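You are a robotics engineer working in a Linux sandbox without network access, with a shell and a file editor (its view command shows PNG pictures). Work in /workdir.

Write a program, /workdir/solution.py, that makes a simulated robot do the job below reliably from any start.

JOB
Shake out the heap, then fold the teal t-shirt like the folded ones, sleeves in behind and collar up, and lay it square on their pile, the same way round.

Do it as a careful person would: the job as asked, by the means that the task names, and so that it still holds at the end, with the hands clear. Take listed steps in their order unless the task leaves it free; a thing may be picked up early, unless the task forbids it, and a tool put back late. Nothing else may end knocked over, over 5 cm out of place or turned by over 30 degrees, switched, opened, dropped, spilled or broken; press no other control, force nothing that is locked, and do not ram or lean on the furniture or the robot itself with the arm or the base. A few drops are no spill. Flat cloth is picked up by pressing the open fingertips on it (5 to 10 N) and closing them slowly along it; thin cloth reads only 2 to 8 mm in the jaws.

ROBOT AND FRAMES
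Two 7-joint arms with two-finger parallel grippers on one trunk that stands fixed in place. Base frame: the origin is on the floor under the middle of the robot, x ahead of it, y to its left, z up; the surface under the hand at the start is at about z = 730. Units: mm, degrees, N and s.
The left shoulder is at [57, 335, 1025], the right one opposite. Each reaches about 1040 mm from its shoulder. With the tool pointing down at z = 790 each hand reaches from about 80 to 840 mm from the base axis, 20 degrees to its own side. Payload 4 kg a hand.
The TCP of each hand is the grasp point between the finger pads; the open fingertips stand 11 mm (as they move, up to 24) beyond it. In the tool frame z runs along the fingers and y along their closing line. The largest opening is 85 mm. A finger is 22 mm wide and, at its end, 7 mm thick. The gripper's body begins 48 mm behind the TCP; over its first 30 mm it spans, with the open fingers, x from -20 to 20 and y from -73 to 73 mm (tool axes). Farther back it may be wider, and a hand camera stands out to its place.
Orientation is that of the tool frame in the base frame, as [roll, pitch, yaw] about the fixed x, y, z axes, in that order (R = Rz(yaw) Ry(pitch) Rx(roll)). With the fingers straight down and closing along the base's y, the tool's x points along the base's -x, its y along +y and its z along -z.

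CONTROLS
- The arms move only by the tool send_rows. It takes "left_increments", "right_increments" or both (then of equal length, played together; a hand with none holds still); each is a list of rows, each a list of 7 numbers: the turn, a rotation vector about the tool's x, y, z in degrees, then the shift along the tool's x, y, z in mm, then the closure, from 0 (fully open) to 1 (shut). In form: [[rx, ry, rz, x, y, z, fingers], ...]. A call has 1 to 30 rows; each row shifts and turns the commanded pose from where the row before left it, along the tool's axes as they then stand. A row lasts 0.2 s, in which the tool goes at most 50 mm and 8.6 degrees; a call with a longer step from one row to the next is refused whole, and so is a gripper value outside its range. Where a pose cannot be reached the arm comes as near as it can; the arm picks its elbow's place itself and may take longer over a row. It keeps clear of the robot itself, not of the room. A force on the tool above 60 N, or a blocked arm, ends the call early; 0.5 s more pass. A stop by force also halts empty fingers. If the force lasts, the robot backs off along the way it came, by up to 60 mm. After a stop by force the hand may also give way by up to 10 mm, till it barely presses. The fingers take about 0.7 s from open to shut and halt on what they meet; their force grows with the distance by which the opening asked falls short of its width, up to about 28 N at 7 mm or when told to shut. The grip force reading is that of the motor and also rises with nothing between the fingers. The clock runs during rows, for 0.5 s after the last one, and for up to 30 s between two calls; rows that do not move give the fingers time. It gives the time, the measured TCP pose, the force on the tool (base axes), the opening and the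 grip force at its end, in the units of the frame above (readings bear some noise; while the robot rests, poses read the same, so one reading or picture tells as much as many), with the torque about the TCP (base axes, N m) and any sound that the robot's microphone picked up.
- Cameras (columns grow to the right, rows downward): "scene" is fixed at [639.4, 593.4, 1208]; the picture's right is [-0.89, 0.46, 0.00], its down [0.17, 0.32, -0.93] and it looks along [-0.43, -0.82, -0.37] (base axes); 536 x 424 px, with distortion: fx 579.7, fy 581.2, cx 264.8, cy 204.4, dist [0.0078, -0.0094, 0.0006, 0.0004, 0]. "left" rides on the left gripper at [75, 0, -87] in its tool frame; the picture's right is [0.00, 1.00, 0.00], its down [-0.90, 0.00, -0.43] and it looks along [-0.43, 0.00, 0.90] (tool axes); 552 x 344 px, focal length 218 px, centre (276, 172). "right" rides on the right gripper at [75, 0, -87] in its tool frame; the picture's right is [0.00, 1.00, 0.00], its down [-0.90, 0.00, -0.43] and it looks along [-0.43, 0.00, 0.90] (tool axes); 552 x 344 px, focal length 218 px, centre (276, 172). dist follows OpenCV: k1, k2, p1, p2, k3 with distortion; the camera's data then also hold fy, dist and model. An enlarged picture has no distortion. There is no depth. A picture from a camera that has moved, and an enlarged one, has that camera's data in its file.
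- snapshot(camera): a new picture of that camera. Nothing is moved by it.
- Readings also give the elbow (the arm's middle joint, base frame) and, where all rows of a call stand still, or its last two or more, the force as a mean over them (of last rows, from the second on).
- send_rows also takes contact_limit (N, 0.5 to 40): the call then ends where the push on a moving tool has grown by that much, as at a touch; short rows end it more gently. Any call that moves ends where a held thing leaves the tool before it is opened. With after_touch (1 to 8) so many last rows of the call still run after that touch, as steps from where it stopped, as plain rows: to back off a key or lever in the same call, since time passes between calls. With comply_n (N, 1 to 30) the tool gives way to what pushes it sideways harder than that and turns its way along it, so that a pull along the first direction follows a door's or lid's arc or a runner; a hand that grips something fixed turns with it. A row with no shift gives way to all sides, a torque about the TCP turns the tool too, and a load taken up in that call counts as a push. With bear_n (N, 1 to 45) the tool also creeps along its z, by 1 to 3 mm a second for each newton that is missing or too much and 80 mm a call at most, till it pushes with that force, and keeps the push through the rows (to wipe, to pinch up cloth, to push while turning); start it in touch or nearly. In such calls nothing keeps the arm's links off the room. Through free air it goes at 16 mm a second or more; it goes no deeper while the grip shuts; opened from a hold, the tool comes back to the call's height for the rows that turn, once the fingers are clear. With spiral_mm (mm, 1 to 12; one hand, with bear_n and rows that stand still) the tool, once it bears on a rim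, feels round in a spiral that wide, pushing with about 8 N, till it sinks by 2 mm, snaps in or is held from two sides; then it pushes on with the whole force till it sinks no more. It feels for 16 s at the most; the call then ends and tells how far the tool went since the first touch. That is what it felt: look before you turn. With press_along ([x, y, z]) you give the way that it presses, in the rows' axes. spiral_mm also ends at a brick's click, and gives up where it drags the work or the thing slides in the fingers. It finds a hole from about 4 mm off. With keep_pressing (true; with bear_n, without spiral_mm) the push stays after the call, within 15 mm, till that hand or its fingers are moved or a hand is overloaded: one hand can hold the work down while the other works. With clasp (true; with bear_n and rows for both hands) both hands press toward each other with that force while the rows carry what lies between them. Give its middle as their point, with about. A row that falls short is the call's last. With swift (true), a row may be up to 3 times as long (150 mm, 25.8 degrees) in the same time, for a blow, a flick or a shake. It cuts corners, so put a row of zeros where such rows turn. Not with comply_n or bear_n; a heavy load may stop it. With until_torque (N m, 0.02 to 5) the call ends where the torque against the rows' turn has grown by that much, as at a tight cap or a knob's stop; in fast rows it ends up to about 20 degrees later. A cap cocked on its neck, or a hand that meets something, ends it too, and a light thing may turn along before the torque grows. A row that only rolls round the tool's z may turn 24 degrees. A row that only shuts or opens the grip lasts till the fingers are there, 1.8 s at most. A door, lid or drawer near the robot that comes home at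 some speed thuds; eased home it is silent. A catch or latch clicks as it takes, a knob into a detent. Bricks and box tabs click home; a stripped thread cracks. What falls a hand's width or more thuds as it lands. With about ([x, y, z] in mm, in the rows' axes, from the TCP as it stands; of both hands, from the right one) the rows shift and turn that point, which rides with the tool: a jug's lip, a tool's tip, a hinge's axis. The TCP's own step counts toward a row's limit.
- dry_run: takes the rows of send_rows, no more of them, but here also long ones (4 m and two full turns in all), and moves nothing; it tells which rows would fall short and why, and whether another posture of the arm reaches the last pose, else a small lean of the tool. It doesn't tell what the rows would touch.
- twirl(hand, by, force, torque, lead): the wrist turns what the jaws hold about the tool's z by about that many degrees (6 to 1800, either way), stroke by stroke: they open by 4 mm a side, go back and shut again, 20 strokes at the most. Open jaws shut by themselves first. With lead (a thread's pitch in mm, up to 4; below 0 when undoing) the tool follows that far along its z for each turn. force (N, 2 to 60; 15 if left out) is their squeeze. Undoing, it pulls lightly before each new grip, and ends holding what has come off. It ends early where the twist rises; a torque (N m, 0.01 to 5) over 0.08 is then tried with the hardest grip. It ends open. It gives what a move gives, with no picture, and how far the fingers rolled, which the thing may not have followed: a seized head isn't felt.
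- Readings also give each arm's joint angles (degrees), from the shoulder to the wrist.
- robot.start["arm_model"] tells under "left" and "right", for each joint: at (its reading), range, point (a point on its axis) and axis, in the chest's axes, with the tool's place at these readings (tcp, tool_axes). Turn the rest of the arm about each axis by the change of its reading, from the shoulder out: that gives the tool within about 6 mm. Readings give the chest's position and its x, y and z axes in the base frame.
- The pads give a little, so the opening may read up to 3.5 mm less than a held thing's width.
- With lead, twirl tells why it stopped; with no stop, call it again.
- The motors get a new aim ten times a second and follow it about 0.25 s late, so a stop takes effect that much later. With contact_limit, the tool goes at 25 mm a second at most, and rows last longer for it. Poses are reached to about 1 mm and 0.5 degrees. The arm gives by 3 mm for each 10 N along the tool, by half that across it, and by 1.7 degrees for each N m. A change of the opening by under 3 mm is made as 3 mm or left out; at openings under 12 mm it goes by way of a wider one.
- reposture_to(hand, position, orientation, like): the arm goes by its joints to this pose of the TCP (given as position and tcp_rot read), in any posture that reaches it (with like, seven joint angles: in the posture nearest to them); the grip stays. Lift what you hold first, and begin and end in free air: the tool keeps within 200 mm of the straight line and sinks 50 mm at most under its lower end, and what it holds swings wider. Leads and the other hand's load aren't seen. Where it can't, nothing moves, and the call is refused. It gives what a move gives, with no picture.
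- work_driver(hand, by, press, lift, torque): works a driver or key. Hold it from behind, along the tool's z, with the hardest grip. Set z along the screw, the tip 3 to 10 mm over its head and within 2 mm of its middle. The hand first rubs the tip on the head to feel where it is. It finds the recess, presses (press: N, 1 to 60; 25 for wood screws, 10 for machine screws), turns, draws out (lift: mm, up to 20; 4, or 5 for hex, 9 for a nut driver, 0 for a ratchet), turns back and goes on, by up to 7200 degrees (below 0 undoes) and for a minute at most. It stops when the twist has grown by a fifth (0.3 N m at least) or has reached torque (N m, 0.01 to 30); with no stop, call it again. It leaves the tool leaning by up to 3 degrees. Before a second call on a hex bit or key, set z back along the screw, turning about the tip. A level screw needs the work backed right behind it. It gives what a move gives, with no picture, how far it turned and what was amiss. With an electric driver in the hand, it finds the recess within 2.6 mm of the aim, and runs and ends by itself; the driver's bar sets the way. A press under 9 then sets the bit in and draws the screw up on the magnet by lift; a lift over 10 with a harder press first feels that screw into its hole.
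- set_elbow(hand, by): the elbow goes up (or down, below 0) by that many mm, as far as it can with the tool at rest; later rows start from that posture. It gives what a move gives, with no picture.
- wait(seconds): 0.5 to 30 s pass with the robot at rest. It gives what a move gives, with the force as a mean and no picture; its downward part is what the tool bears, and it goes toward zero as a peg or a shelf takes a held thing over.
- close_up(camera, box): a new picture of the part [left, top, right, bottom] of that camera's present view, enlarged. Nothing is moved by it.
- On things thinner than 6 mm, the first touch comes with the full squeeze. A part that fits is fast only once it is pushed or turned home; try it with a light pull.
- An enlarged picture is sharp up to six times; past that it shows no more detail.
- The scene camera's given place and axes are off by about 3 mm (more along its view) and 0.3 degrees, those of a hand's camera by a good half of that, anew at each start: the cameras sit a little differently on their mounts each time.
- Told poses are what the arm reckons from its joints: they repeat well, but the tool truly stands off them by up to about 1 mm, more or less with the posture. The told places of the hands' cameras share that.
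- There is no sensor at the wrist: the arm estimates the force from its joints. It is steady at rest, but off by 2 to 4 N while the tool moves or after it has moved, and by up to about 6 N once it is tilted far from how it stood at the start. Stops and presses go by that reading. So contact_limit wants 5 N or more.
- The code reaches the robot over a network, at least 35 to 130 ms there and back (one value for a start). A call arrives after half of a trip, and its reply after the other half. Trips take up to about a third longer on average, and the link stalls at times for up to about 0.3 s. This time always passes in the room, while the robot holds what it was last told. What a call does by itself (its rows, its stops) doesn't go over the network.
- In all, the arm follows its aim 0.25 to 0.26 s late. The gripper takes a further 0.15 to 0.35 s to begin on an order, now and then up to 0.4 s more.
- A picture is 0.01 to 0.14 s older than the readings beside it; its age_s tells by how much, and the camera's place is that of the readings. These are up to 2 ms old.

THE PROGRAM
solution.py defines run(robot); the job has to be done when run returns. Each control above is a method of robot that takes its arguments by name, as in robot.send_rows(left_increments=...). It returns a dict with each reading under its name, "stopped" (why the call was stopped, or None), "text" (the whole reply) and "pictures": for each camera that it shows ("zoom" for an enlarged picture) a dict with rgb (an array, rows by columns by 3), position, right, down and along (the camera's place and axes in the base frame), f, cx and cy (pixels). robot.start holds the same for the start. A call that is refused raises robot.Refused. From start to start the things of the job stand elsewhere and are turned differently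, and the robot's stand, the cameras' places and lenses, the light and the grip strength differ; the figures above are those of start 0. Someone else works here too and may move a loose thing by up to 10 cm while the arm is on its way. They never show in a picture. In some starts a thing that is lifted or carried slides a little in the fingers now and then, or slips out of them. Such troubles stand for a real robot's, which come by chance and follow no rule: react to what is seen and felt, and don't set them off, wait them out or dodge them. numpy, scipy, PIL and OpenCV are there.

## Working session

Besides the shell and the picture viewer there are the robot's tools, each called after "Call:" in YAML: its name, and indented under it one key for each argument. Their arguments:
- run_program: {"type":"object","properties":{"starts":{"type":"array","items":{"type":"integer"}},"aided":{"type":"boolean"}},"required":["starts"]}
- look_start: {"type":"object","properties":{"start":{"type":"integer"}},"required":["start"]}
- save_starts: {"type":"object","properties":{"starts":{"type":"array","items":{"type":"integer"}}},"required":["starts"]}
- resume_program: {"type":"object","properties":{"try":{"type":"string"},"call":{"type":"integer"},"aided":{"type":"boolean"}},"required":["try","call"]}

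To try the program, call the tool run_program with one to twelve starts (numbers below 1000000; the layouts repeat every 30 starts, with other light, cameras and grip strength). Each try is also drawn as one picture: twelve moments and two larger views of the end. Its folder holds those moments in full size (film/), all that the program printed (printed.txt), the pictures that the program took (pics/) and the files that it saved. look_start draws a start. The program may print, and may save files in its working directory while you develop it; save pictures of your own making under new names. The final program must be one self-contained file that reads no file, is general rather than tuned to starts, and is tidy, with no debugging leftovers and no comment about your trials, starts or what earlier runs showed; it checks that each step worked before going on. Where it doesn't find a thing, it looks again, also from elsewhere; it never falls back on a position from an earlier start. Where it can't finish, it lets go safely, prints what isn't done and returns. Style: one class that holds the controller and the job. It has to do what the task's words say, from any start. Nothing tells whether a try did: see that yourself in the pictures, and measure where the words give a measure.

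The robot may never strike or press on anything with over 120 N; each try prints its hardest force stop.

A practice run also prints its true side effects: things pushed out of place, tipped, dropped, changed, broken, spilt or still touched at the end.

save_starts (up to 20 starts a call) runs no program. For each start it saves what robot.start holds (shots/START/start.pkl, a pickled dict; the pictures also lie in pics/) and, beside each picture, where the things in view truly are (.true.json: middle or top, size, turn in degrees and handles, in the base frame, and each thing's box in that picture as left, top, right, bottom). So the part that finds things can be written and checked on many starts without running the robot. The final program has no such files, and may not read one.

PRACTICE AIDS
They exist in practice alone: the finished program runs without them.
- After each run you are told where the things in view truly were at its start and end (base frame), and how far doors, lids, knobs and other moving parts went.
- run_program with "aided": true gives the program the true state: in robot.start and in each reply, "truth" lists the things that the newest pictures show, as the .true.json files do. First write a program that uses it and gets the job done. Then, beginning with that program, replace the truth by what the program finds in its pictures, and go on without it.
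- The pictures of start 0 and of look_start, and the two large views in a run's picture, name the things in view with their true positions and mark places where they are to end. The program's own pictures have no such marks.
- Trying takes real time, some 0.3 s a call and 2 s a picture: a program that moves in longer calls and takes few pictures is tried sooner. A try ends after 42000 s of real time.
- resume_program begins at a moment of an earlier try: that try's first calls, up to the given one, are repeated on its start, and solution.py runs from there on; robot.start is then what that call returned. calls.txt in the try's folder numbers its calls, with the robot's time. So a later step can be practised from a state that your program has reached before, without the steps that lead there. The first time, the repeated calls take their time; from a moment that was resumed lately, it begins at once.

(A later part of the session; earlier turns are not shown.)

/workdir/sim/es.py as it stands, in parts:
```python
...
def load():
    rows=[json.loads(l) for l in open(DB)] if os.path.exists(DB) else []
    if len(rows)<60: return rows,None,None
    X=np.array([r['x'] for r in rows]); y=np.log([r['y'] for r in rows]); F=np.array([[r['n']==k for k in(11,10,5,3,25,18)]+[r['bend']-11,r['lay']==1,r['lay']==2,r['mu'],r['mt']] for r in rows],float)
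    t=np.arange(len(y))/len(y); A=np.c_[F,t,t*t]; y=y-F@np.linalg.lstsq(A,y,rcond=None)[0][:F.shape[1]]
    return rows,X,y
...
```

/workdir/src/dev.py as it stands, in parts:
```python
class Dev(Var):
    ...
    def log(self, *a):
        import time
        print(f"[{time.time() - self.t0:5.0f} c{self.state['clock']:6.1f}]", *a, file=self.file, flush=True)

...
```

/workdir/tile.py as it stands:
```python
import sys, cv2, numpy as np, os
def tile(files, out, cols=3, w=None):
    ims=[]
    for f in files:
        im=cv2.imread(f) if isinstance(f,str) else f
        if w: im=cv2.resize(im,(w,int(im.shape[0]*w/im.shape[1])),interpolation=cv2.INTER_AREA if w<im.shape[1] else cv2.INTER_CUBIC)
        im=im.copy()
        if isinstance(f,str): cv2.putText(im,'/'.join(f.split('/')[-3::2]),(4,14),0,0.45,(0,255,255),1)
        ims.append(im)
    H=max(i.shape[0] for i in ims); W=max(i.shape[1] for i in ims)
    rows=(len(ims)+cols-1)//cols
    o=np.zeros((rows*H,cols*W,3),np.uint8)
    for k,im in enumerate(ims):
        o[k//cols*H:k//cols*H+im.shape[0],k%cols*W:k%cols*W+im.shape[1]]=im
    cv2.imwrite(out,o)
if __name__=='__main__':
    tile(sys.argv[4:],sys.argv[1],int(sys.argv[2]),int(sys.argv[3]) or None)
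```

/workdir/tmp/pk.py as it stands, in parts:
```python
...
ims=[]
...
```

View /workdir/tmp/a.png

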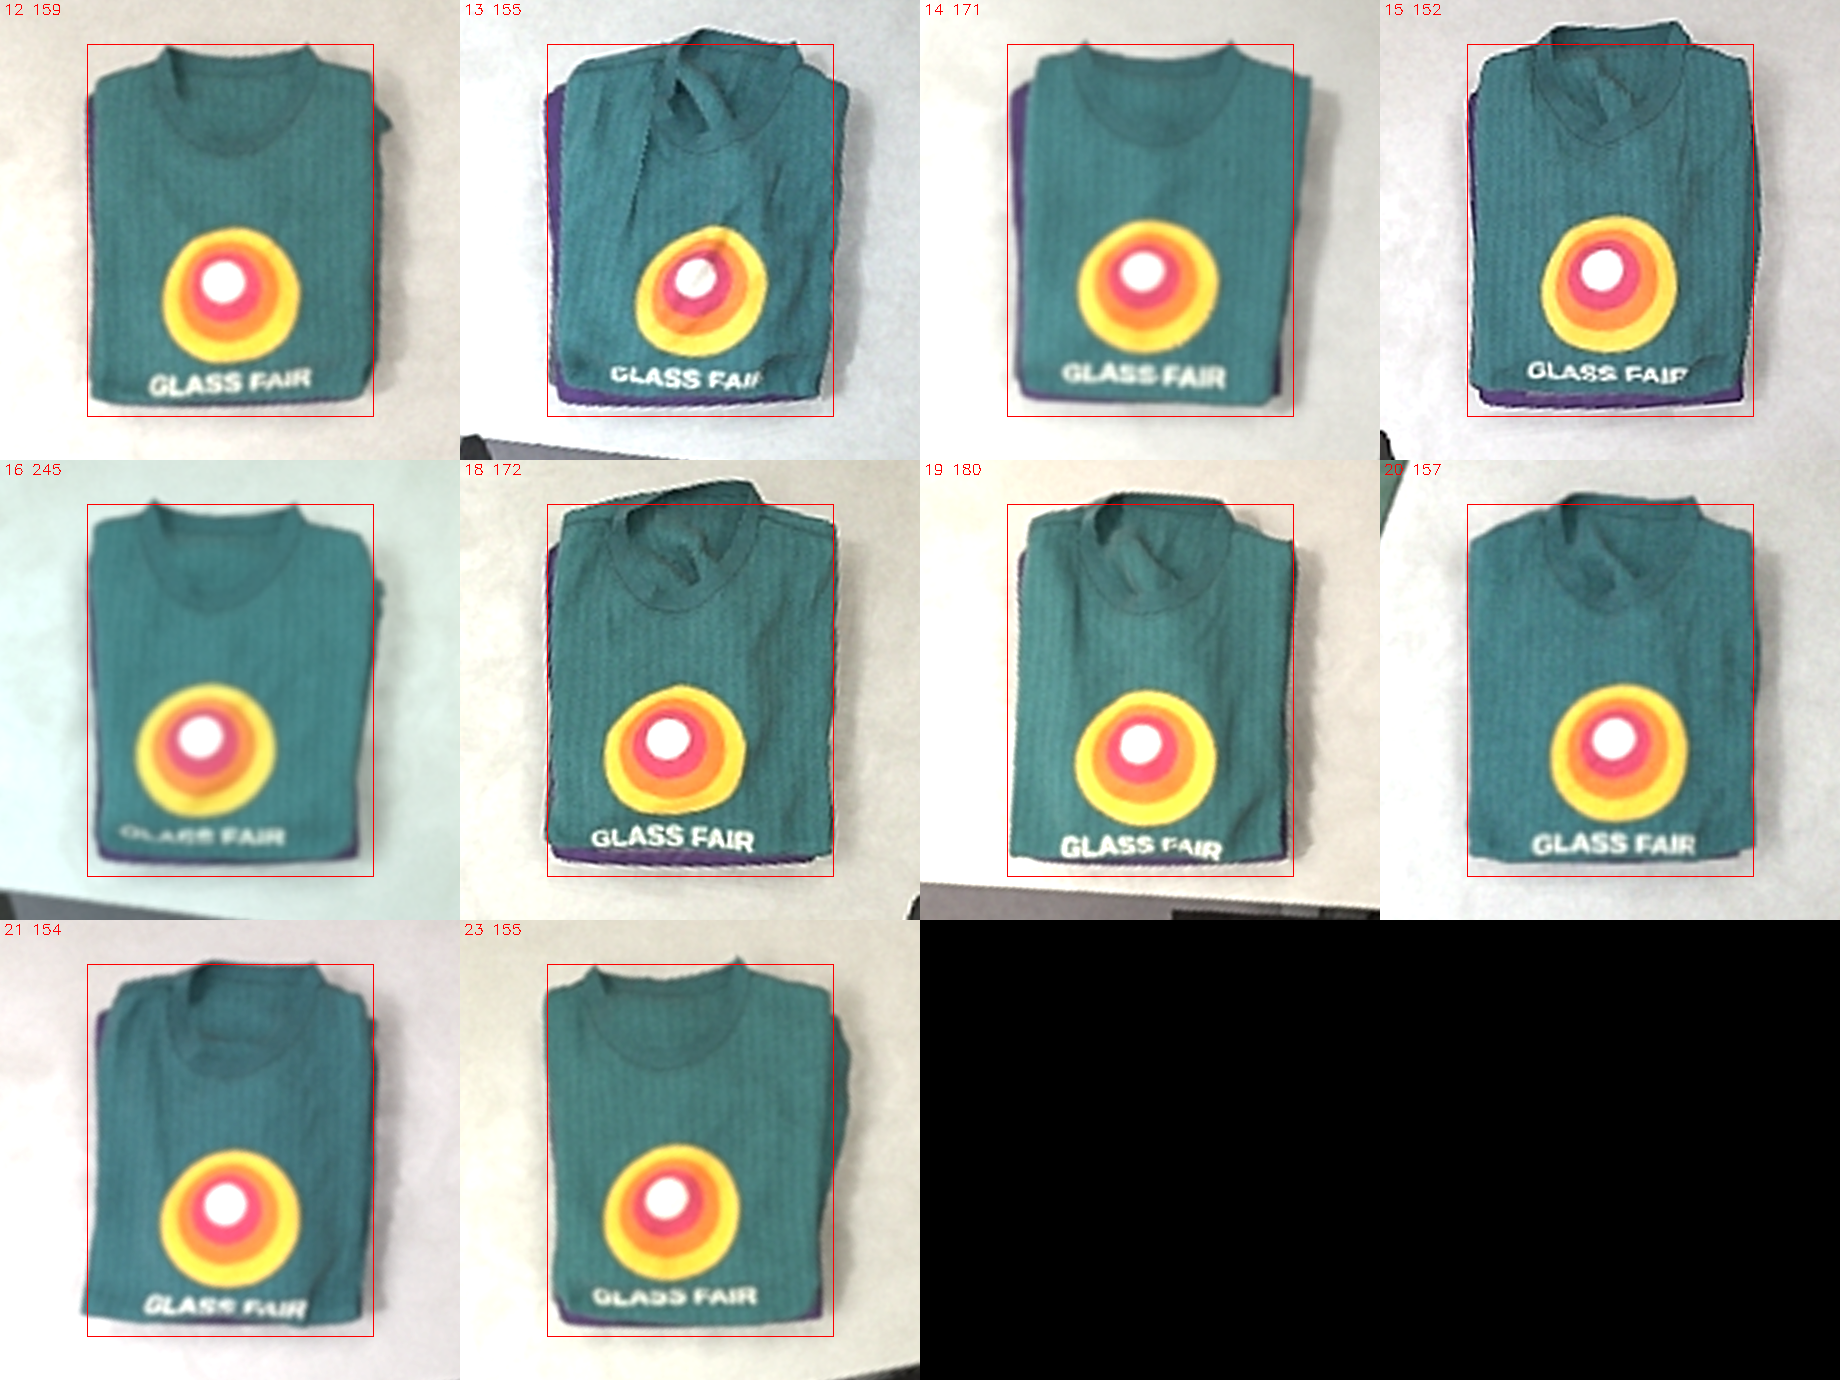

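View /workdir/runs/012_start12/film.png

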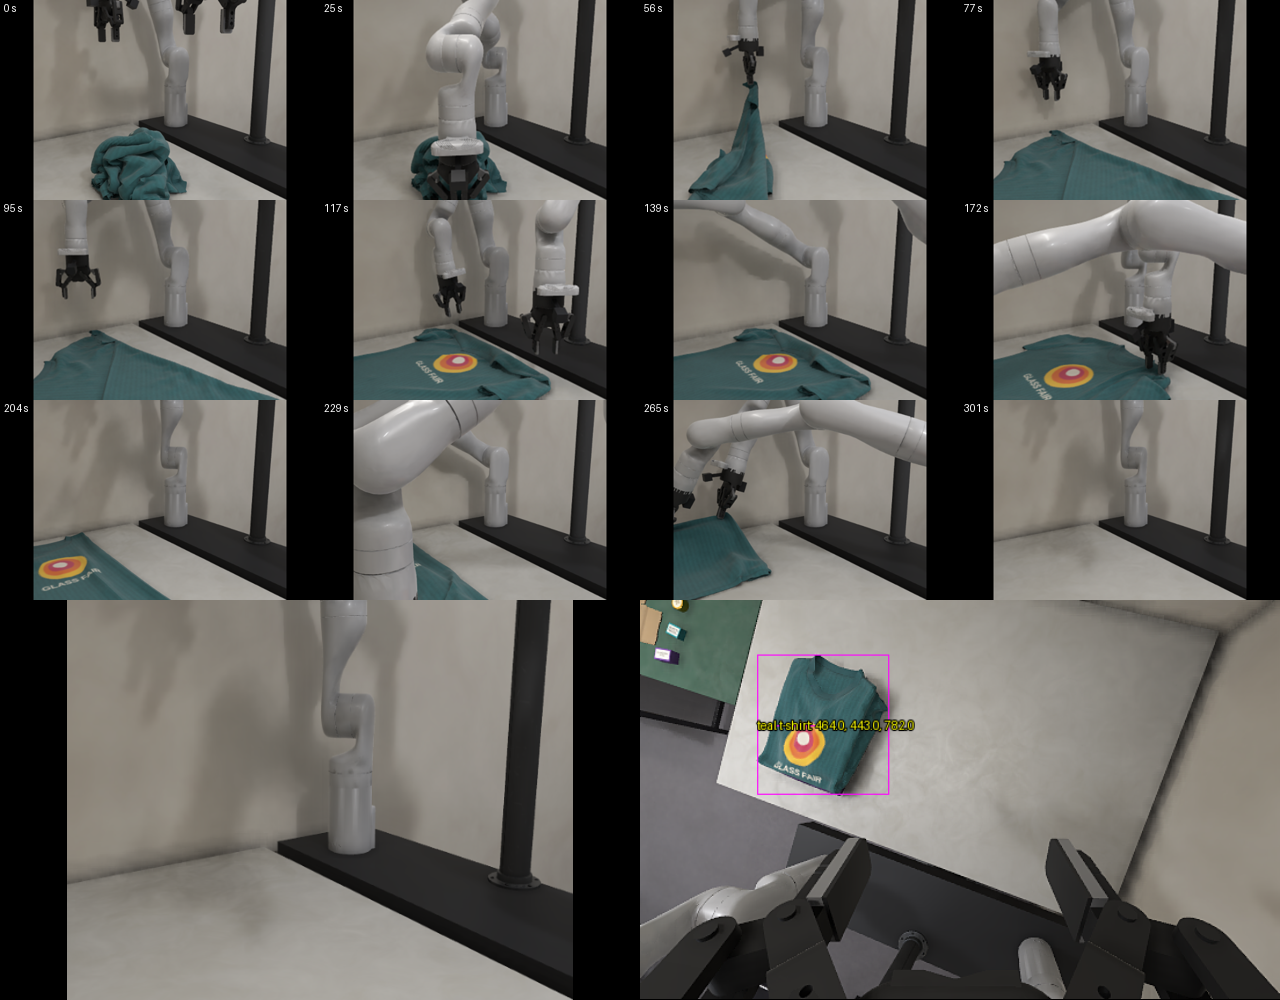

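```bash
cd /workdir; cat tmp/pk.py; cat > tmp/st.py <<'E'
import sys,glob,cv2,re,numpy as np
sys.path.insert(0,'/workdir')
from tile import tile
run,ids,backs=sys.argv[1],eval(sys.argv[2]),eval(sys.argv[3]); x0,x1,y0,y1=eval(sys.argv[4]); k=float(sys.argv[5]); ims=[]
for n in ids:
    d=f'runs/{run}_start{n}'; L=open(d+'/log.txt').read().split('\n'); f=sorted(glob.glob(d+'/dbg_*.png'))
    last=len(f)-sum('pile: x' in l for l in L)-2
    for b in backs:
        im=cv2.imread(f[last+b]); im=im[int(445-(x1-110)/2):int(445-(x0-110)/2),int(665-(y1+540)/2):int(665-(y0+540)/2)]
        im=cv2.resize(np.clip(im*1.35,0,255).astype('u1'),None,fx=k,fy=k,interpolation=cv2.INTER_CUBIC); cv2.putText(im,f'{n} {f[last+b][-6:-4]}',(3,14),0,.5,(0,0,255),1); ims.append(im)
tile(ims,'tmp/a.png',int(sys.argv[6]))
E
python3 tmp/st.py 012 "[12,13,15,18,21]" "(-2,-1,0)" "(200,980,-490,330)" 1.0 3
```

```text
import sys,glob,cv2,numpy as np
sys.path.insert(0,'/workdir')
from tile import tile
# pk.py run "[(start,idx)]" cols scale [crop x0 x1 y0 y1 in base mm]
run,items,cols,k=sys.argv[1],eval(sys.argv[2]),int(sys.argv[3]),float(sys.argv[4]); x0,x1,y0,y1=eval(sys.argv[5]) if len(sys.argv)>5 else (200,960,-480,320)
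ims=[]
for n,i in items:
    im=cv2.imread(f'runs/{run}_start{n}/dbg_{i:02d}.png'); H,W=im.shape[:2]
    im=im[max(0,H-1-(x1-110)//2):H-1-(x0-110)//2, max(0,W-1-(y1+540)//2):W-1-(y0+540)//2]
    im=cv2.resize(im,None,fx=k,fy=k,interpolation=cv2.INTER_CUBIC); cv2.putText(im,f'{n}:{i}',(3,14),0,.5,(0,0,255),1); ims.append(im)
tile(ims,'tmp/a.png',cols)
```

View /workdir/tmp/a.png

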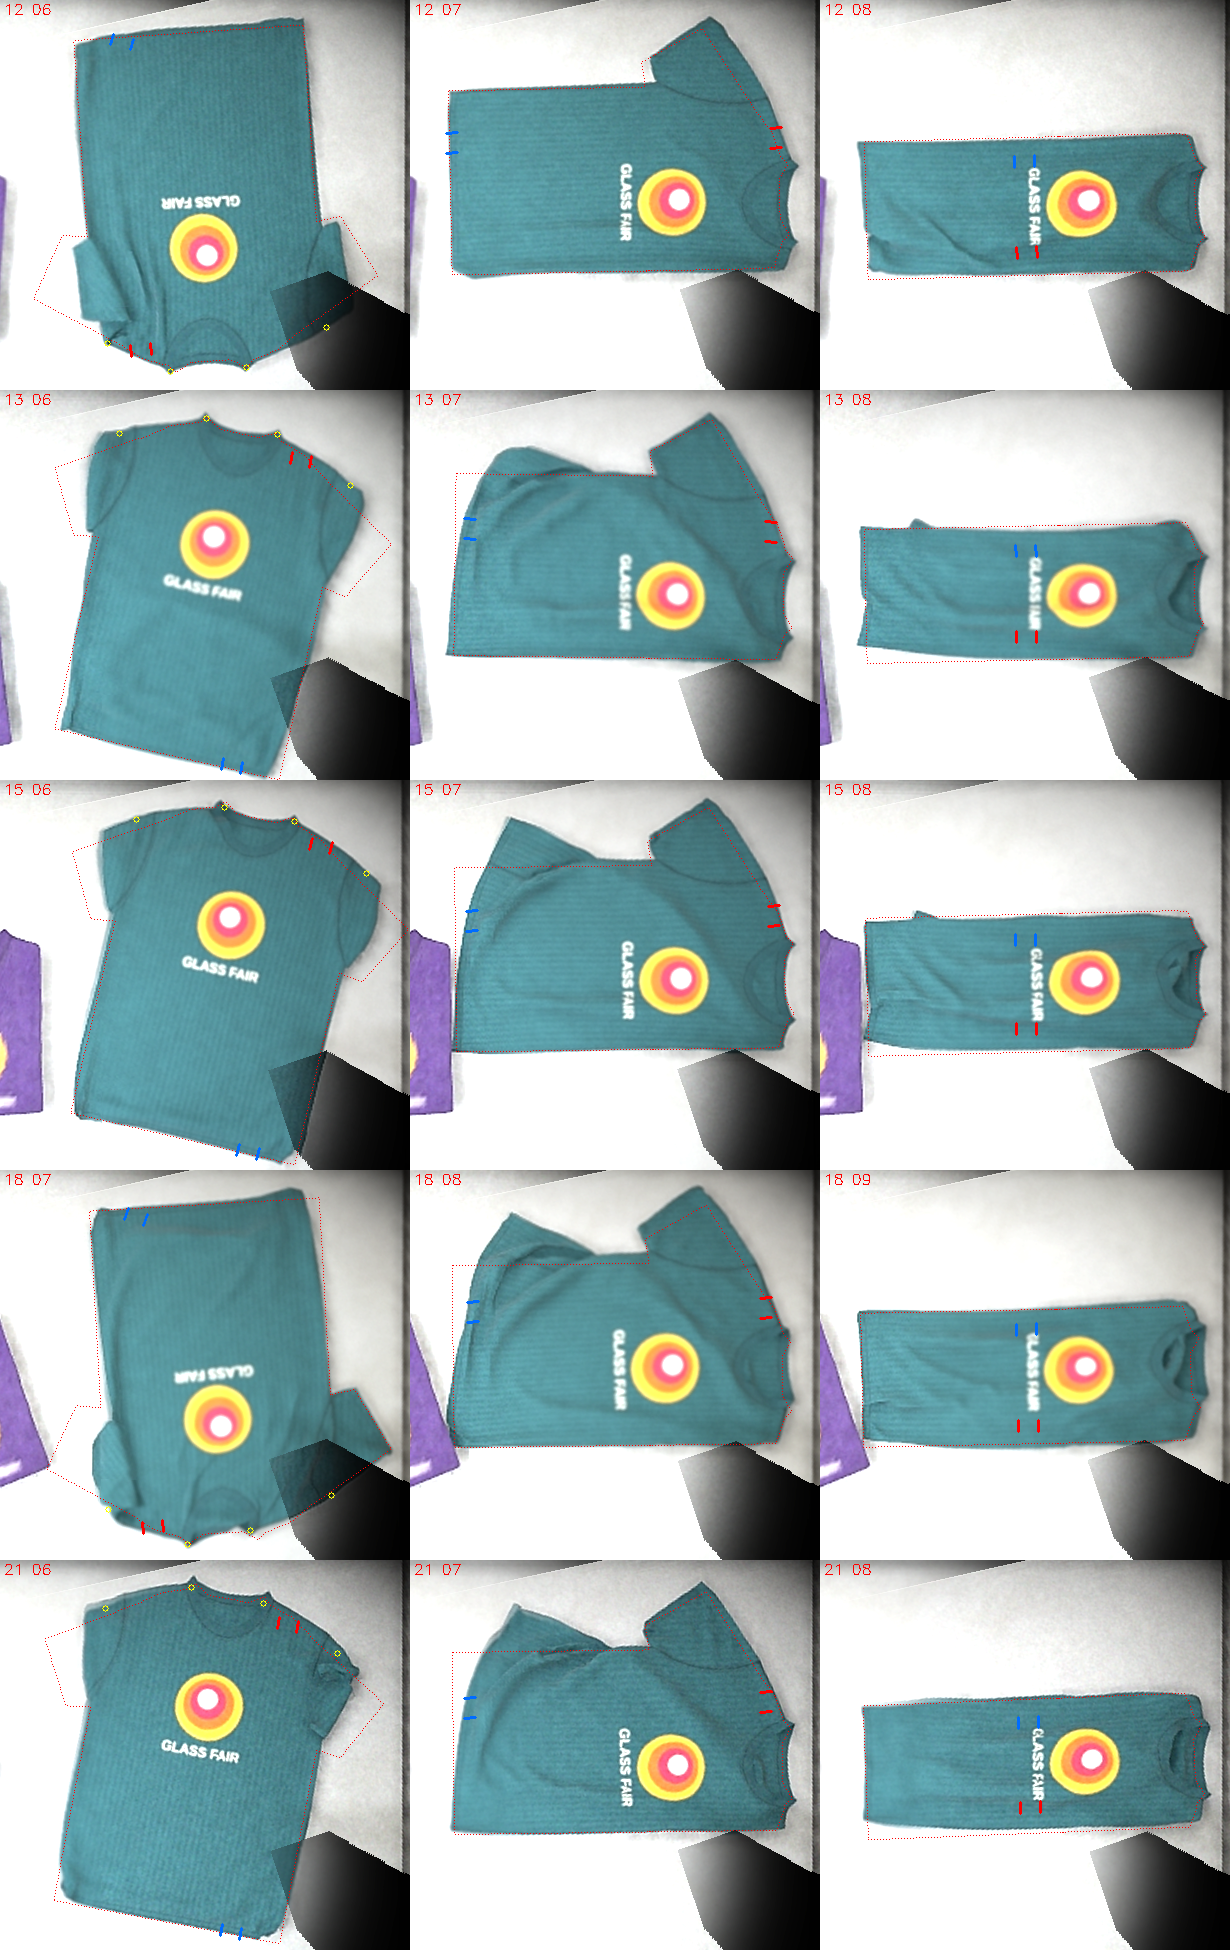

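```bash
cd /workdir; for s in 12 14 16 23 13 15 18 19 20 21; do echo == $s; awk '/>> fold_first_side/{buf=""} {buf=buf"\n"$0} END{print buf}' runs/012_start$s/log.txt | grep -E "bear_n|contact_limit" | sed -E 's/\[[^]]*\] sent [0-9]+ //; s/ q[-0-9,]+ el[-0-9,]+//g' | cut -c1-160; done; python3 tmp/st.py 012 "[14,16,23,19,20]" "(-2,-1,0)" "(200,980,-490,330)" 1.0 3
```

```text
== 12
bear_n | l 893,87,758 e8,-3,-4 F0,0,6 w4.8 g8 | r 281,49,756 e2,2,-7 F3,-1,9 w5.6 g6
bear_n | l 892,87,758 e-1,0,0 F-3,-1,8 w3.9 g20 | r 281,49,756 e-1,-0,-0 F-1,-2,8 w3.6 g20
contact_limit | l 742,260,1226 e-0,-1,-0 F-0,-5,-0 w3.6 g20 | r 742,-396,1227 e0,3,1 F2,3,-4 w3.1 g20
bear_n | l 695,245,756 e1,-0,-7 F-1,0,8 w3.9 g3 | r 704,-403,756 e1,-1,-6 F-5,-1,9 w6.4 g5
bear_n | l 695,245,756 e0,0,0 F0,1,8 w3.1 g4 | r 706,-402,756 e1,0,-0 F-3,-1,11 w3.1 g20
contact_limit | l 470,263,985 e0,-1,1 F0,-2,-0 w2.8 g3 | r 480,-413,984 e-1,0,-0 F1,2,-1 w3.1 g20
bear_n | l 658,-80,756 e3,-1,-7 F-1,0,8 w5.6 g4 | r 472,-81,760 e6,4,-2 F1,2,8 w5.3 g14
bear_n | l 658,-81,756 e-0,-0,-0 F0,2,8 w3.6 g20 | r 472,-81,760 e0,0,0 F1,2,8 w5.3 g14
== 14
bear_n | l 245,-135,757 e0,-2,-6 F-1,1,8 w3.6 g35 | r 832,-309,757 e5,-1,-6 F-2,-0,8 w3.9 g17
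contact_limit | l 739,280,1220 e0,0,0 F-1,-2,-0 w3.6 g36 | r 740,-392,1222 e0,0,0 F-0,5,-1 w3.3 g36
bear_n | l 705,251,757 e2,-1,-7 F-2,0,8 w3.9 g35 | r 705,-380,756 e2,-1,-7 F0,1,8 w4.5 g12
contact_limit | l 481,280,984 e0,0,0 F-1,-5,-0 w3.6 g36 | r 480,-393,983 e0,0,0 F0,6,-0 w4.5 g12
bear_n | l 661,-66,758 e3,-2,-6 F0,-0,7 w2.1 g36 | r 484,-66,760 e5,2,-1 F0,3,8 w4.8 g36
== 16
bear_n | l 886,90,760 e8,-6,-2 F1,-2,9 w5.7 g6 | r 287,10,756 e1,1,-6 F2,0,7 w4.6 g8
bear_n | l 886,91,759 e0,1,-0 F-1,-1,9 w4.6 g23 | r 288,10,756 e-0,1,-0 F0,-0,8 w3.4 g23
contact_limit | l 744,252,1225 e0,0,0 F1,-5,-2 w4.2 g23 | r 744,-391,1226 e0,0,0 F1,6,1 w3.4 g23
bear_n | l 684,253,757 e2,-0,-7 F2,-1,9 w4.2 g23 | r 707,-384,756 e2,-0,-7 F-1,2,9 w4.6 g7
bear_n | l 684,253,757 e-0,0,0 F2,-1,9 w4.2 g23 | r 707,-383,756 e0,-0,-0 F1,1,8 w3.4 g23
contact_limit | l 458,267,984 e-1,-0,-0 F0,-4,-1 w4.2 g23 | r 483,-399,984 e0,0,0 F-1,4,2 w3.4 g23
bear_n | l 648,-60,758 e2,-2,-5 F1,-1,10 w6.8 g5 | r 467,-65,759 e4,2,-2 F-1,2,8 w4.6 g4
bear_n | l 648,-61,758 e-1,-1,-0 F0,-1,8 w4.6 g7 | r 467,-66,759 e-0,-1,-0 F-1,-0,8 w2.7 g23
== 23
bear_n | l 884,86,758 e8,-2,-3 F2,1,9 w4.3 g6 | r 279,-48,756 e1,0,-6 F3,-0,7 w3.6 g10
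bear_n | l 884,86,758 e-0,0,0 F-1,3,10 w4.0 g9 | r 279,-48,756 e0,0,0 F3,-0,7 w3.6 g10
contact_limit | l 740,273,1220 e0,0,0 F-1,-1,-1 w4.0 g9 | r 740,-386,1220 e0,0,0 F2,5,2 w3.6 g9
bear_n | l 697,239,757 e2,-1,-6 F1,1,7 w4.9 g6 | r 698,-387,756 e2,-0,-7 F2,1,7 w4.0 g16
bear_n | l 698,239,757 e0,1,-0 F1,1,8 w4.0 g9 | r 698,-388,756 e0,-0,-0 F1,1,8 w3.6 g27
contact_limit | l 474,272,984 e0,0,0 F2,-4,-1 w4.0 g9 | r 472,-403,984 e0,0,0 F-1,5,0 w3.6 g27
bear_n | l 657,-73,758 e3,-2,-4 F2,1,8 w5.2 g6 | r 477,-69,760 e5,3,-2 F2,1,9 w5.9 g7
bear_n | l 657,-73,758 e-1,0,-0 F-0,0,8 w3.2 g26 | r 477,-70,760 e-1,-1,-0 F1,2,9 w3.6 g27
== 13
bear_n | l 228,-135,756 e1,-1,-8 F-1,0,8 w2.8 g5 | r 838,-271,758 e6,-0,-4 F0,0,8 w4.8 g7
bear_n | l 228,-136,756 e-0,-1,0 F-3,-1,7 w2.4 g24 | r 838,-270,758 e0,0,-0 F2,-0,7 w3.6 g24
contact_limit | l 739,281,1222 e0,0,0 F-1,-1,-1 w2.4 g24 | r 739,-396,1223 e0,0,0 F2,4,0 w3.2 g24
bear_n | l 704,209,756 e2,-0,-7 F-0,-1,7 w2.8 g5 | r 698,-390,757 e1,-0,-7 F2,-1,5 w5.2 g5
bear_n | l 705,209,756 e1,1,-0 F0,-0,8 w2.4 g24 | r 699,-390,757 e1,-0,-0 F-1,-1,9 w4.0 g10
contact_limit | l 480,250,982 e0,0,0 F-1,-1,-1 w2.4 g24 | r 473,-412,982 e0,0,0 F1,2,1 w3.6 g8
bear_n | l 659,-82,757 e5,-1,-6 F-0,2,16 w2.4 g24 | r 486,-81,758 e8,1,-3 F0,0,16 w3.2 g24
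== 15
bear_n | l 235,-168,756 e1,-2,-7 F-0,-0,10 w2.4 g10 | r 848,-312,757 e5,-1,-5 F-2,-1,6 w4.4 g13
bear_n | l 235,-168,756 e-0,0,-0 F-1,-1,9 w2.0 g45 | r 848,-311,757 e0,0,0 F-2,-1,6 w4.4 g14
contact_limit | l 742,261,1226 e0,0,1 F1,-4,1 w2.0 g45 | r 742,-398,1226 e-0,1,0 F-0,1,-3 w4.0 g12
bear_n | l 698,205,756 e1,-1,-7 F-1,-2,8 w2.8 g10 | r 709,-398,756 e2,0,-6 F-3,-2,8 w4.4 g16
bear_n | l 699,205,756 e0,0,-0 F-2,-2,9 w2.0 g45 | r 709,-398,756 e-0,0,0 F-3,-1,8 w4.4 g15
contact_limit | l 474,236,984 e1,-1,0 F-1,-2,1 w2.0 g45 | r 486,-422,984 e1,0,0 F-0,3,-2 w4.0 g15
bear_n | l 661,-81,757 e3,-1,-6 F1,-1,8 w2.8 g6 | r 479,-80,758 e6,3,-3 F-1,1,9 w3.2 g10
bear_n | l 662,-82,757 e-0,-1,0 F-0,-1,8 w2.4 g16 | r 479,-80,758 e0,0,0 F-1,1,9 w3.2 g10
== 18
bear_n | l 885,57,757 e9,-5,-3 F-1,-3,8 w3.6 g8 | r 266,25,757 e1,1,-6 F3,1,8 w4.0 g7
bear_n | l 885,59,757 e0,2,0 F-2,0,10 w2.9 g32 | r 266,25,757 e-1,0,-0 F1,0,8 w3.2 g32
contact_limit | l 739,262,1222 e0,0,-1 F0,-2,-1 w2.9 g33 | r 739,-397,1222 e0,2,0 F0,3,1 w3.2 g32
bear_n | l 697,203,755 e1,-1,-8 F-1,-1,8 w2.9 g4 | r 706,-382,757 e2,-0,-7 F0,2,9 w4.4 g7
bear_n | l 698,202,755 e0,-0,-0 F0,-2,9 w2.3 g13 | r 706,-382,757 e-0,-1,0 F1,1,8 w3.2 g32
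contact_limit | l 472,245,984 e-0,-0,0 F1,-4,-0 w2.3 g13 | r 482,-415,983 e1,-0,-1 F0,2,1 w3.2 g32
bear_n | l 664,-84,757 e6,-1,-6 F1,2,17 w5.6 g6 | r 465,-84,758 e8,5,-3 F-0,3,16 w6.4 g12
bear_n | l 662,-84,757 e-2,1,-0 F3,0,8 w3.2 g6 | r 465,-84,758 e0,0,-0 F-1,3,17 w6.4 g12
== 19
bear_n | l 879,84,758 e10,-5,-3 F-0,-4,8 w4.1 g6 | r 262,4,756 e0,2,-7 F1,2,7 w4.4 g6
bear_n | l 879,84,758 e-0,1,-0 F-4,-3,9 w2.2 g22 | r 262,5,756 e-0,-0,-0 F-1,0,8 w4.4 g7
contact_limit | l 740,282,1222 e0,0,0 F-1,-4,-3 w2.2 g21 | r 739,-394,1221 e0,0,0 F1,5,1 w4.1 g6
bear_n | l 691,219,754 e2,-0,-9 F-1,1,8 w2.2 g22 | r 703,-374,757 e3,-0,-6 F1,0,8 w6.3 g5
bear_n | l 691,219,754 e-0,0,0 F-1,1,8 w2.2 g21 | r 703,-374,756 e-0,-0,-0 F-1,-2,8 w3.7 g22
contact_limit | l 465,268,984 e0,-1,0 F0,-4,-2 w2.2 g22 | r 478,-415,985 e-1,1,1 F-0,3,-2 w3.7 g22
bear_n | l 652,-82,756 e3,-0,-6 F-1,1,8 w3.7 g22 | r 476,-85,758 e5,3,-3 F0,3,8 w5.5 g4
bear_n | l 652,-82,756 e0,0,0 F-1,1,8 w3.7 g22 | r 476,-85,759 e-0,0,0 F0,3,9 w4.4 g7
== 20
bear_n | l 227,-142,755 e1,-0,-8 F0,3,8 w2.8 g6 | r 816,-320,757 e4,-0,-5 F-1,1,8 w4.8 g9
bear_n | l 228,-142,756 e-0,-1,0 F-1,2,8 w2.5 g37 | r 816,-319,758 e1,1,0 F0,-0,6 w4.5 g9
contact_limit | l 740,277,1220 e0,0,0 F1,-3,-4 w2.0 g37 | r 739,-389,1220 e0,0,0 F-1,2,-2 w3.9 g9
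bear_n | l 710,203,756 e2,-0,-7 F-1,1,9 w2.8 g8 | r 710,-401,756 e2,-1,-7 F-0,1,6 w3.1 g37
bear_n | l 710,203,756 e-0,0,-0 F0,1,8 w2.5 g15 | r 710,-401,756 e0,0,0 F-0,2,6 w3.1 g37
contact_limit | l 485,250,984 e-0,-1,-0 F1,-5,-2 w2.5 g15 | r 486,-433,984 e0,1,0 F-1,6,-2 w3.1 g37
bear_n | l 680,-104,758 e8,-5,-6 F0,-1,16 w6.4 g14 | r 491,-98,758 e8,4,-2 F0,1,16 w5.3 g10
bear_n | l 680,-104,758 e0,0,0 F0,-1,16 w6.4 g13 | r 490,-98,758 e-2,-1,-0 F3,2,9 w3.6 g37
== 21
bear_n | l 237,-133,755 e-0,-2,-7 F-2,-1,8 w4.5 g4 | r 848,-246,758 e5,-1,-5 F-3,0,7 w4.5 g10
bear_n | l 237,-134,755 e-0,-0,-0 F-1,-0,7 w2.8 g8 | r 848,-245,758 e1,1,-0 F-1,0,8 w3.5 g30
contact_limit | l 739,282,1222 e0,-3,-0 F-2,-5,1 w2.8 g8 | r 738,-397,1222 e-1,2,-0 F-2,5,-0 w3.5 g30
bear_n | l 685,210,755 e2,-0,-8 F0,0,8 w2.8 g5 | r 697,-381,756 e2,-0,-6 F-2,-1,7 w4.9 g13
bear_n | l 685,209,755 e-0,-0,-0 F-1,0,7 w2.4 g11 | r 697,-381,757 e-1,-0,0 F-2,-1,7 w3.5 g30
contact_limit | l 459,258,985 e-0,-2,1 F-1,-5,0 w2.4 g11 | r 474,-424,984 e1,2,-0 F-2,5,-1 w3.5 g30
bear_n | l 654,-89,756 e3,-2,-6 F-2,-0,9 w5.2 g7 | r 478,-91,758 e4,2,-2 F-1,2,7 w3.8 g30
bear_n | l 655,-88,756 e-0,1,-0 F-0,2,8 w4.5 g9 | r 478,-91,758 e0,0,0 F-1,2,7 w3.8 g30
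```

View /workdir/tmp/a.png

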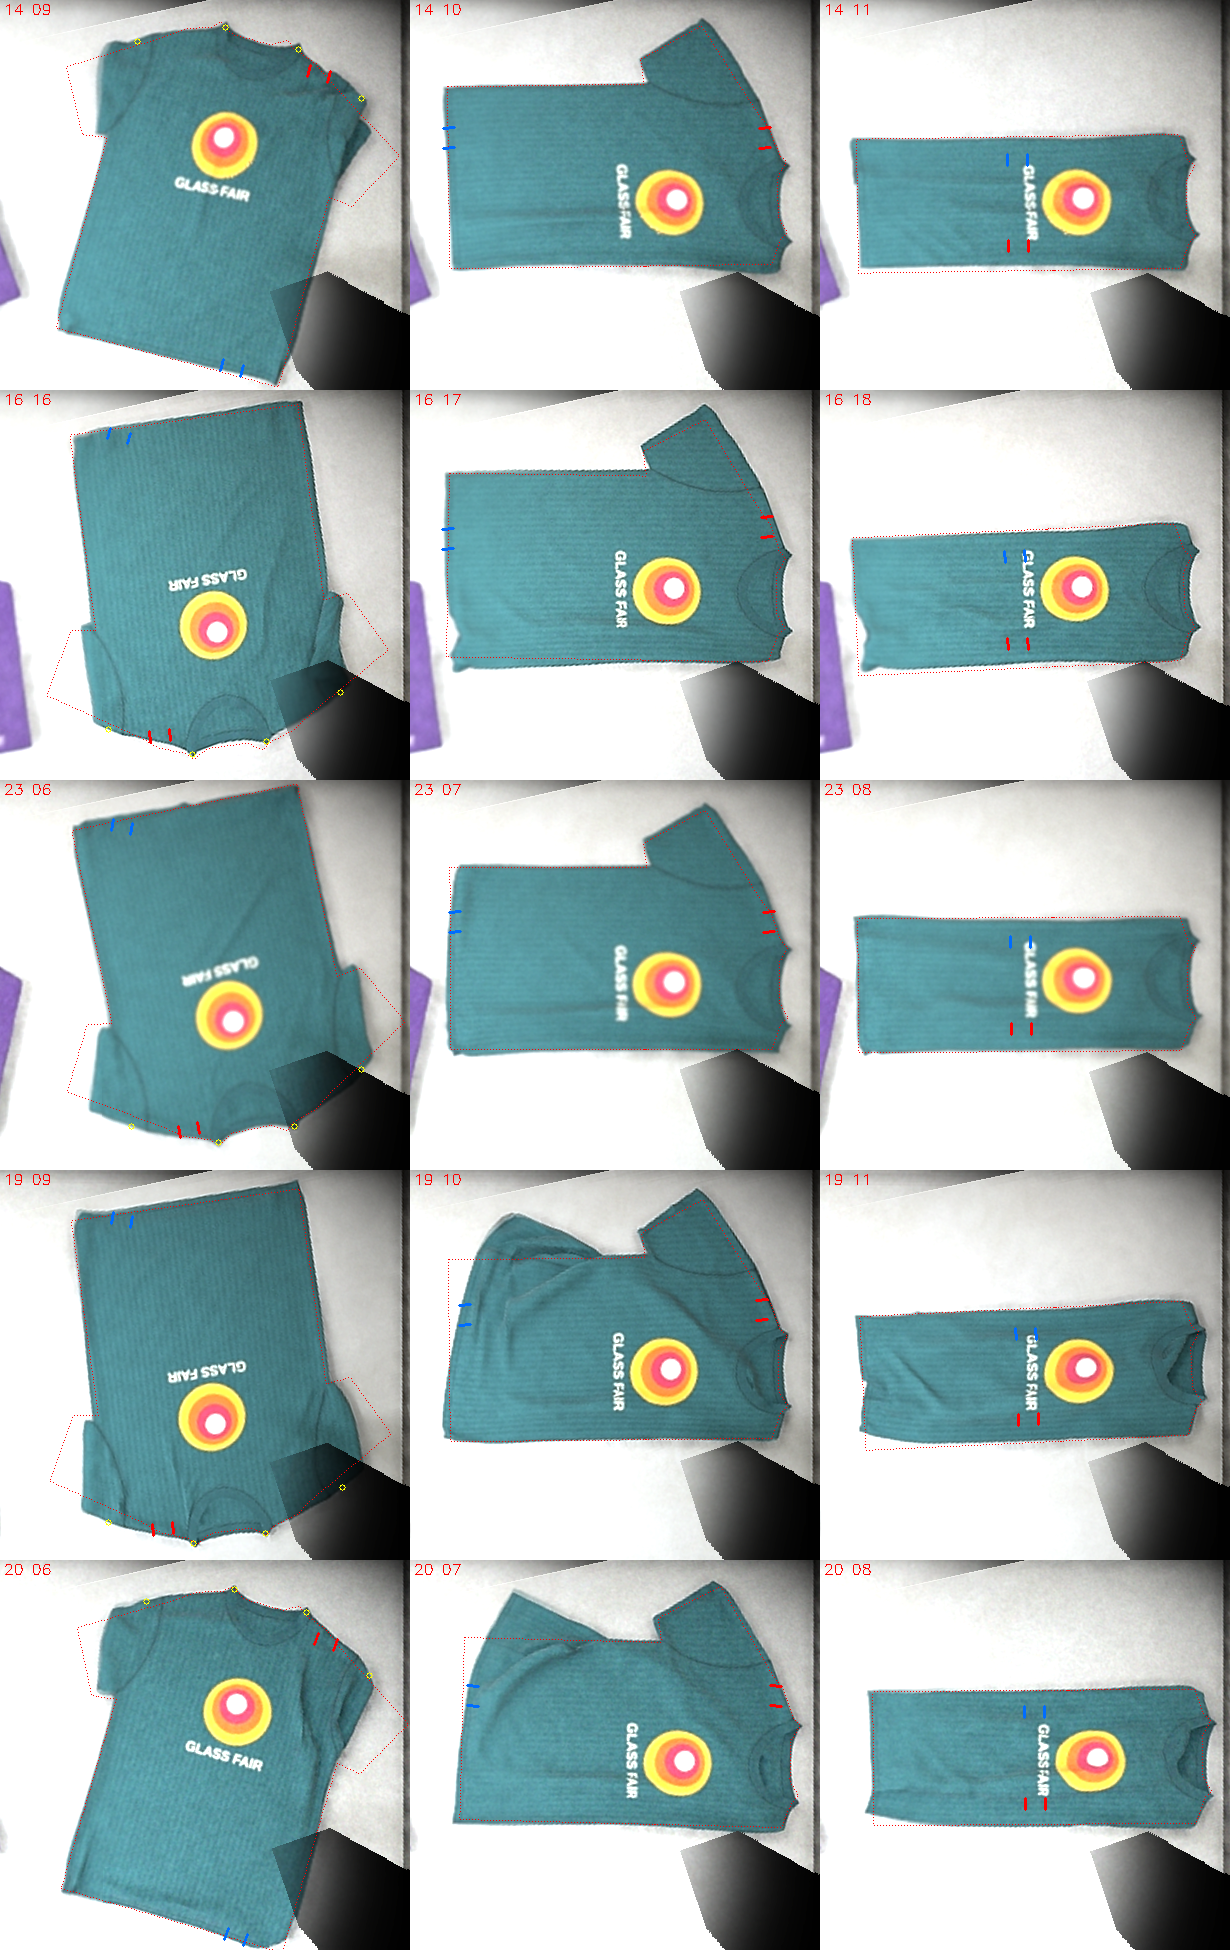

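```bash
cd /workdir; cat > tmp/gp.py <<'E'
import sys,glob,cv2,re,json,numpy as np
sys.path.insert(0,'/workdir')
from tile import tile
run,ids=sys.argv[1],eval(sys.argv[2]); ims=[]
for n in ids:
    d=f'runs/{run}_start{n}'; fs=sorted(glob.glob(d+'/pics/*_left.png')); low=[]
    for f in fs:
        p=json.load(open(f[:-4]+'.json'))
        if p['position'][2]<900: low.append(f)
    print(n,[(f[-12:-9],np.round(json.load(open(f[:-4]+'.json'))['position']).astype(int).tolist()) for f in low][:4])
    rel=[f for f in low if abs(json.load(open(f[:-4]+'.json'))['position'][1]-250)<110][0]; k=low.index(rel)
    for f in (low[k-1],rel):
        im=cv2.imread(f)[130:330,156:396]; im=np.clip(im*(1.6*200/np.percentile(cv2.imread(f),90)),0,255).astype('u1'); im=cv2.resize(im,None,fx=1.8,fy=1.8,interpolation=cv2.INTER_CUBIC); cv2.putText(im,f'{n} {f[-12:-9]}',(3,14),0,.5,(0,0,255),1); ims.append(im)
tile(ims,'tmp/a.png',4)
E
python3 tmp/gp.py 012 "[12,14,16,23,13,15,18,19,20,21]"
```

```text
12 [('084', [916, 81, 871]), ('087', [912, 81, 871]), ('093', [474, 309, 853]), ('109', [696, 170, 844])]
14 [('107', [316, -156, 845]), ('113', [453, 171, 850]), ('129', [704, 176, 844]), ('134', [692, 195, 847])]
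16 [('175', [912, 83, 872]), ('178', [909, 85, 872]), ('184', [476, 294, 853]), ('198', [686, 178, 844])]
23 [('081', [911, 81, 871]), ('084', [908, 82, 871]), ('089', [482, 308, 852]), ('105', [697, 164, 845])]
13 [('081', [301, -151, 843]), ('085', [302, -153, 843]), ('091', [451, 175, 851]), ('107', [702, 134, 844])]
15 [('078', [301, -183, 850]), ('082', [301, -185, 850]), ('087', [449, 167, 886]), ('103', [699, 131, 844])]
18 [('098', [908, 50, 870]), ('101', [905, 52, 870]), ('107', [476, 308, 887]), ('123', [698, 128, 843])]
19 [('112', [907, 79, 870]), ('115', [905, 80, 870]), ('121', [474, 320, 851]), ('137', [692, 145, 842])]
20 [('083', [300, -163, 843]), ('087', [300, -164, 843]), ('093', [450, 163, 850]), ('109', [709, 128, 843])]
21 [('079', [310, -148, 844]), ('083', [312, -146, 843]), ('089', [450, 184, 852]), ('105', [686, 136, 844])]
```

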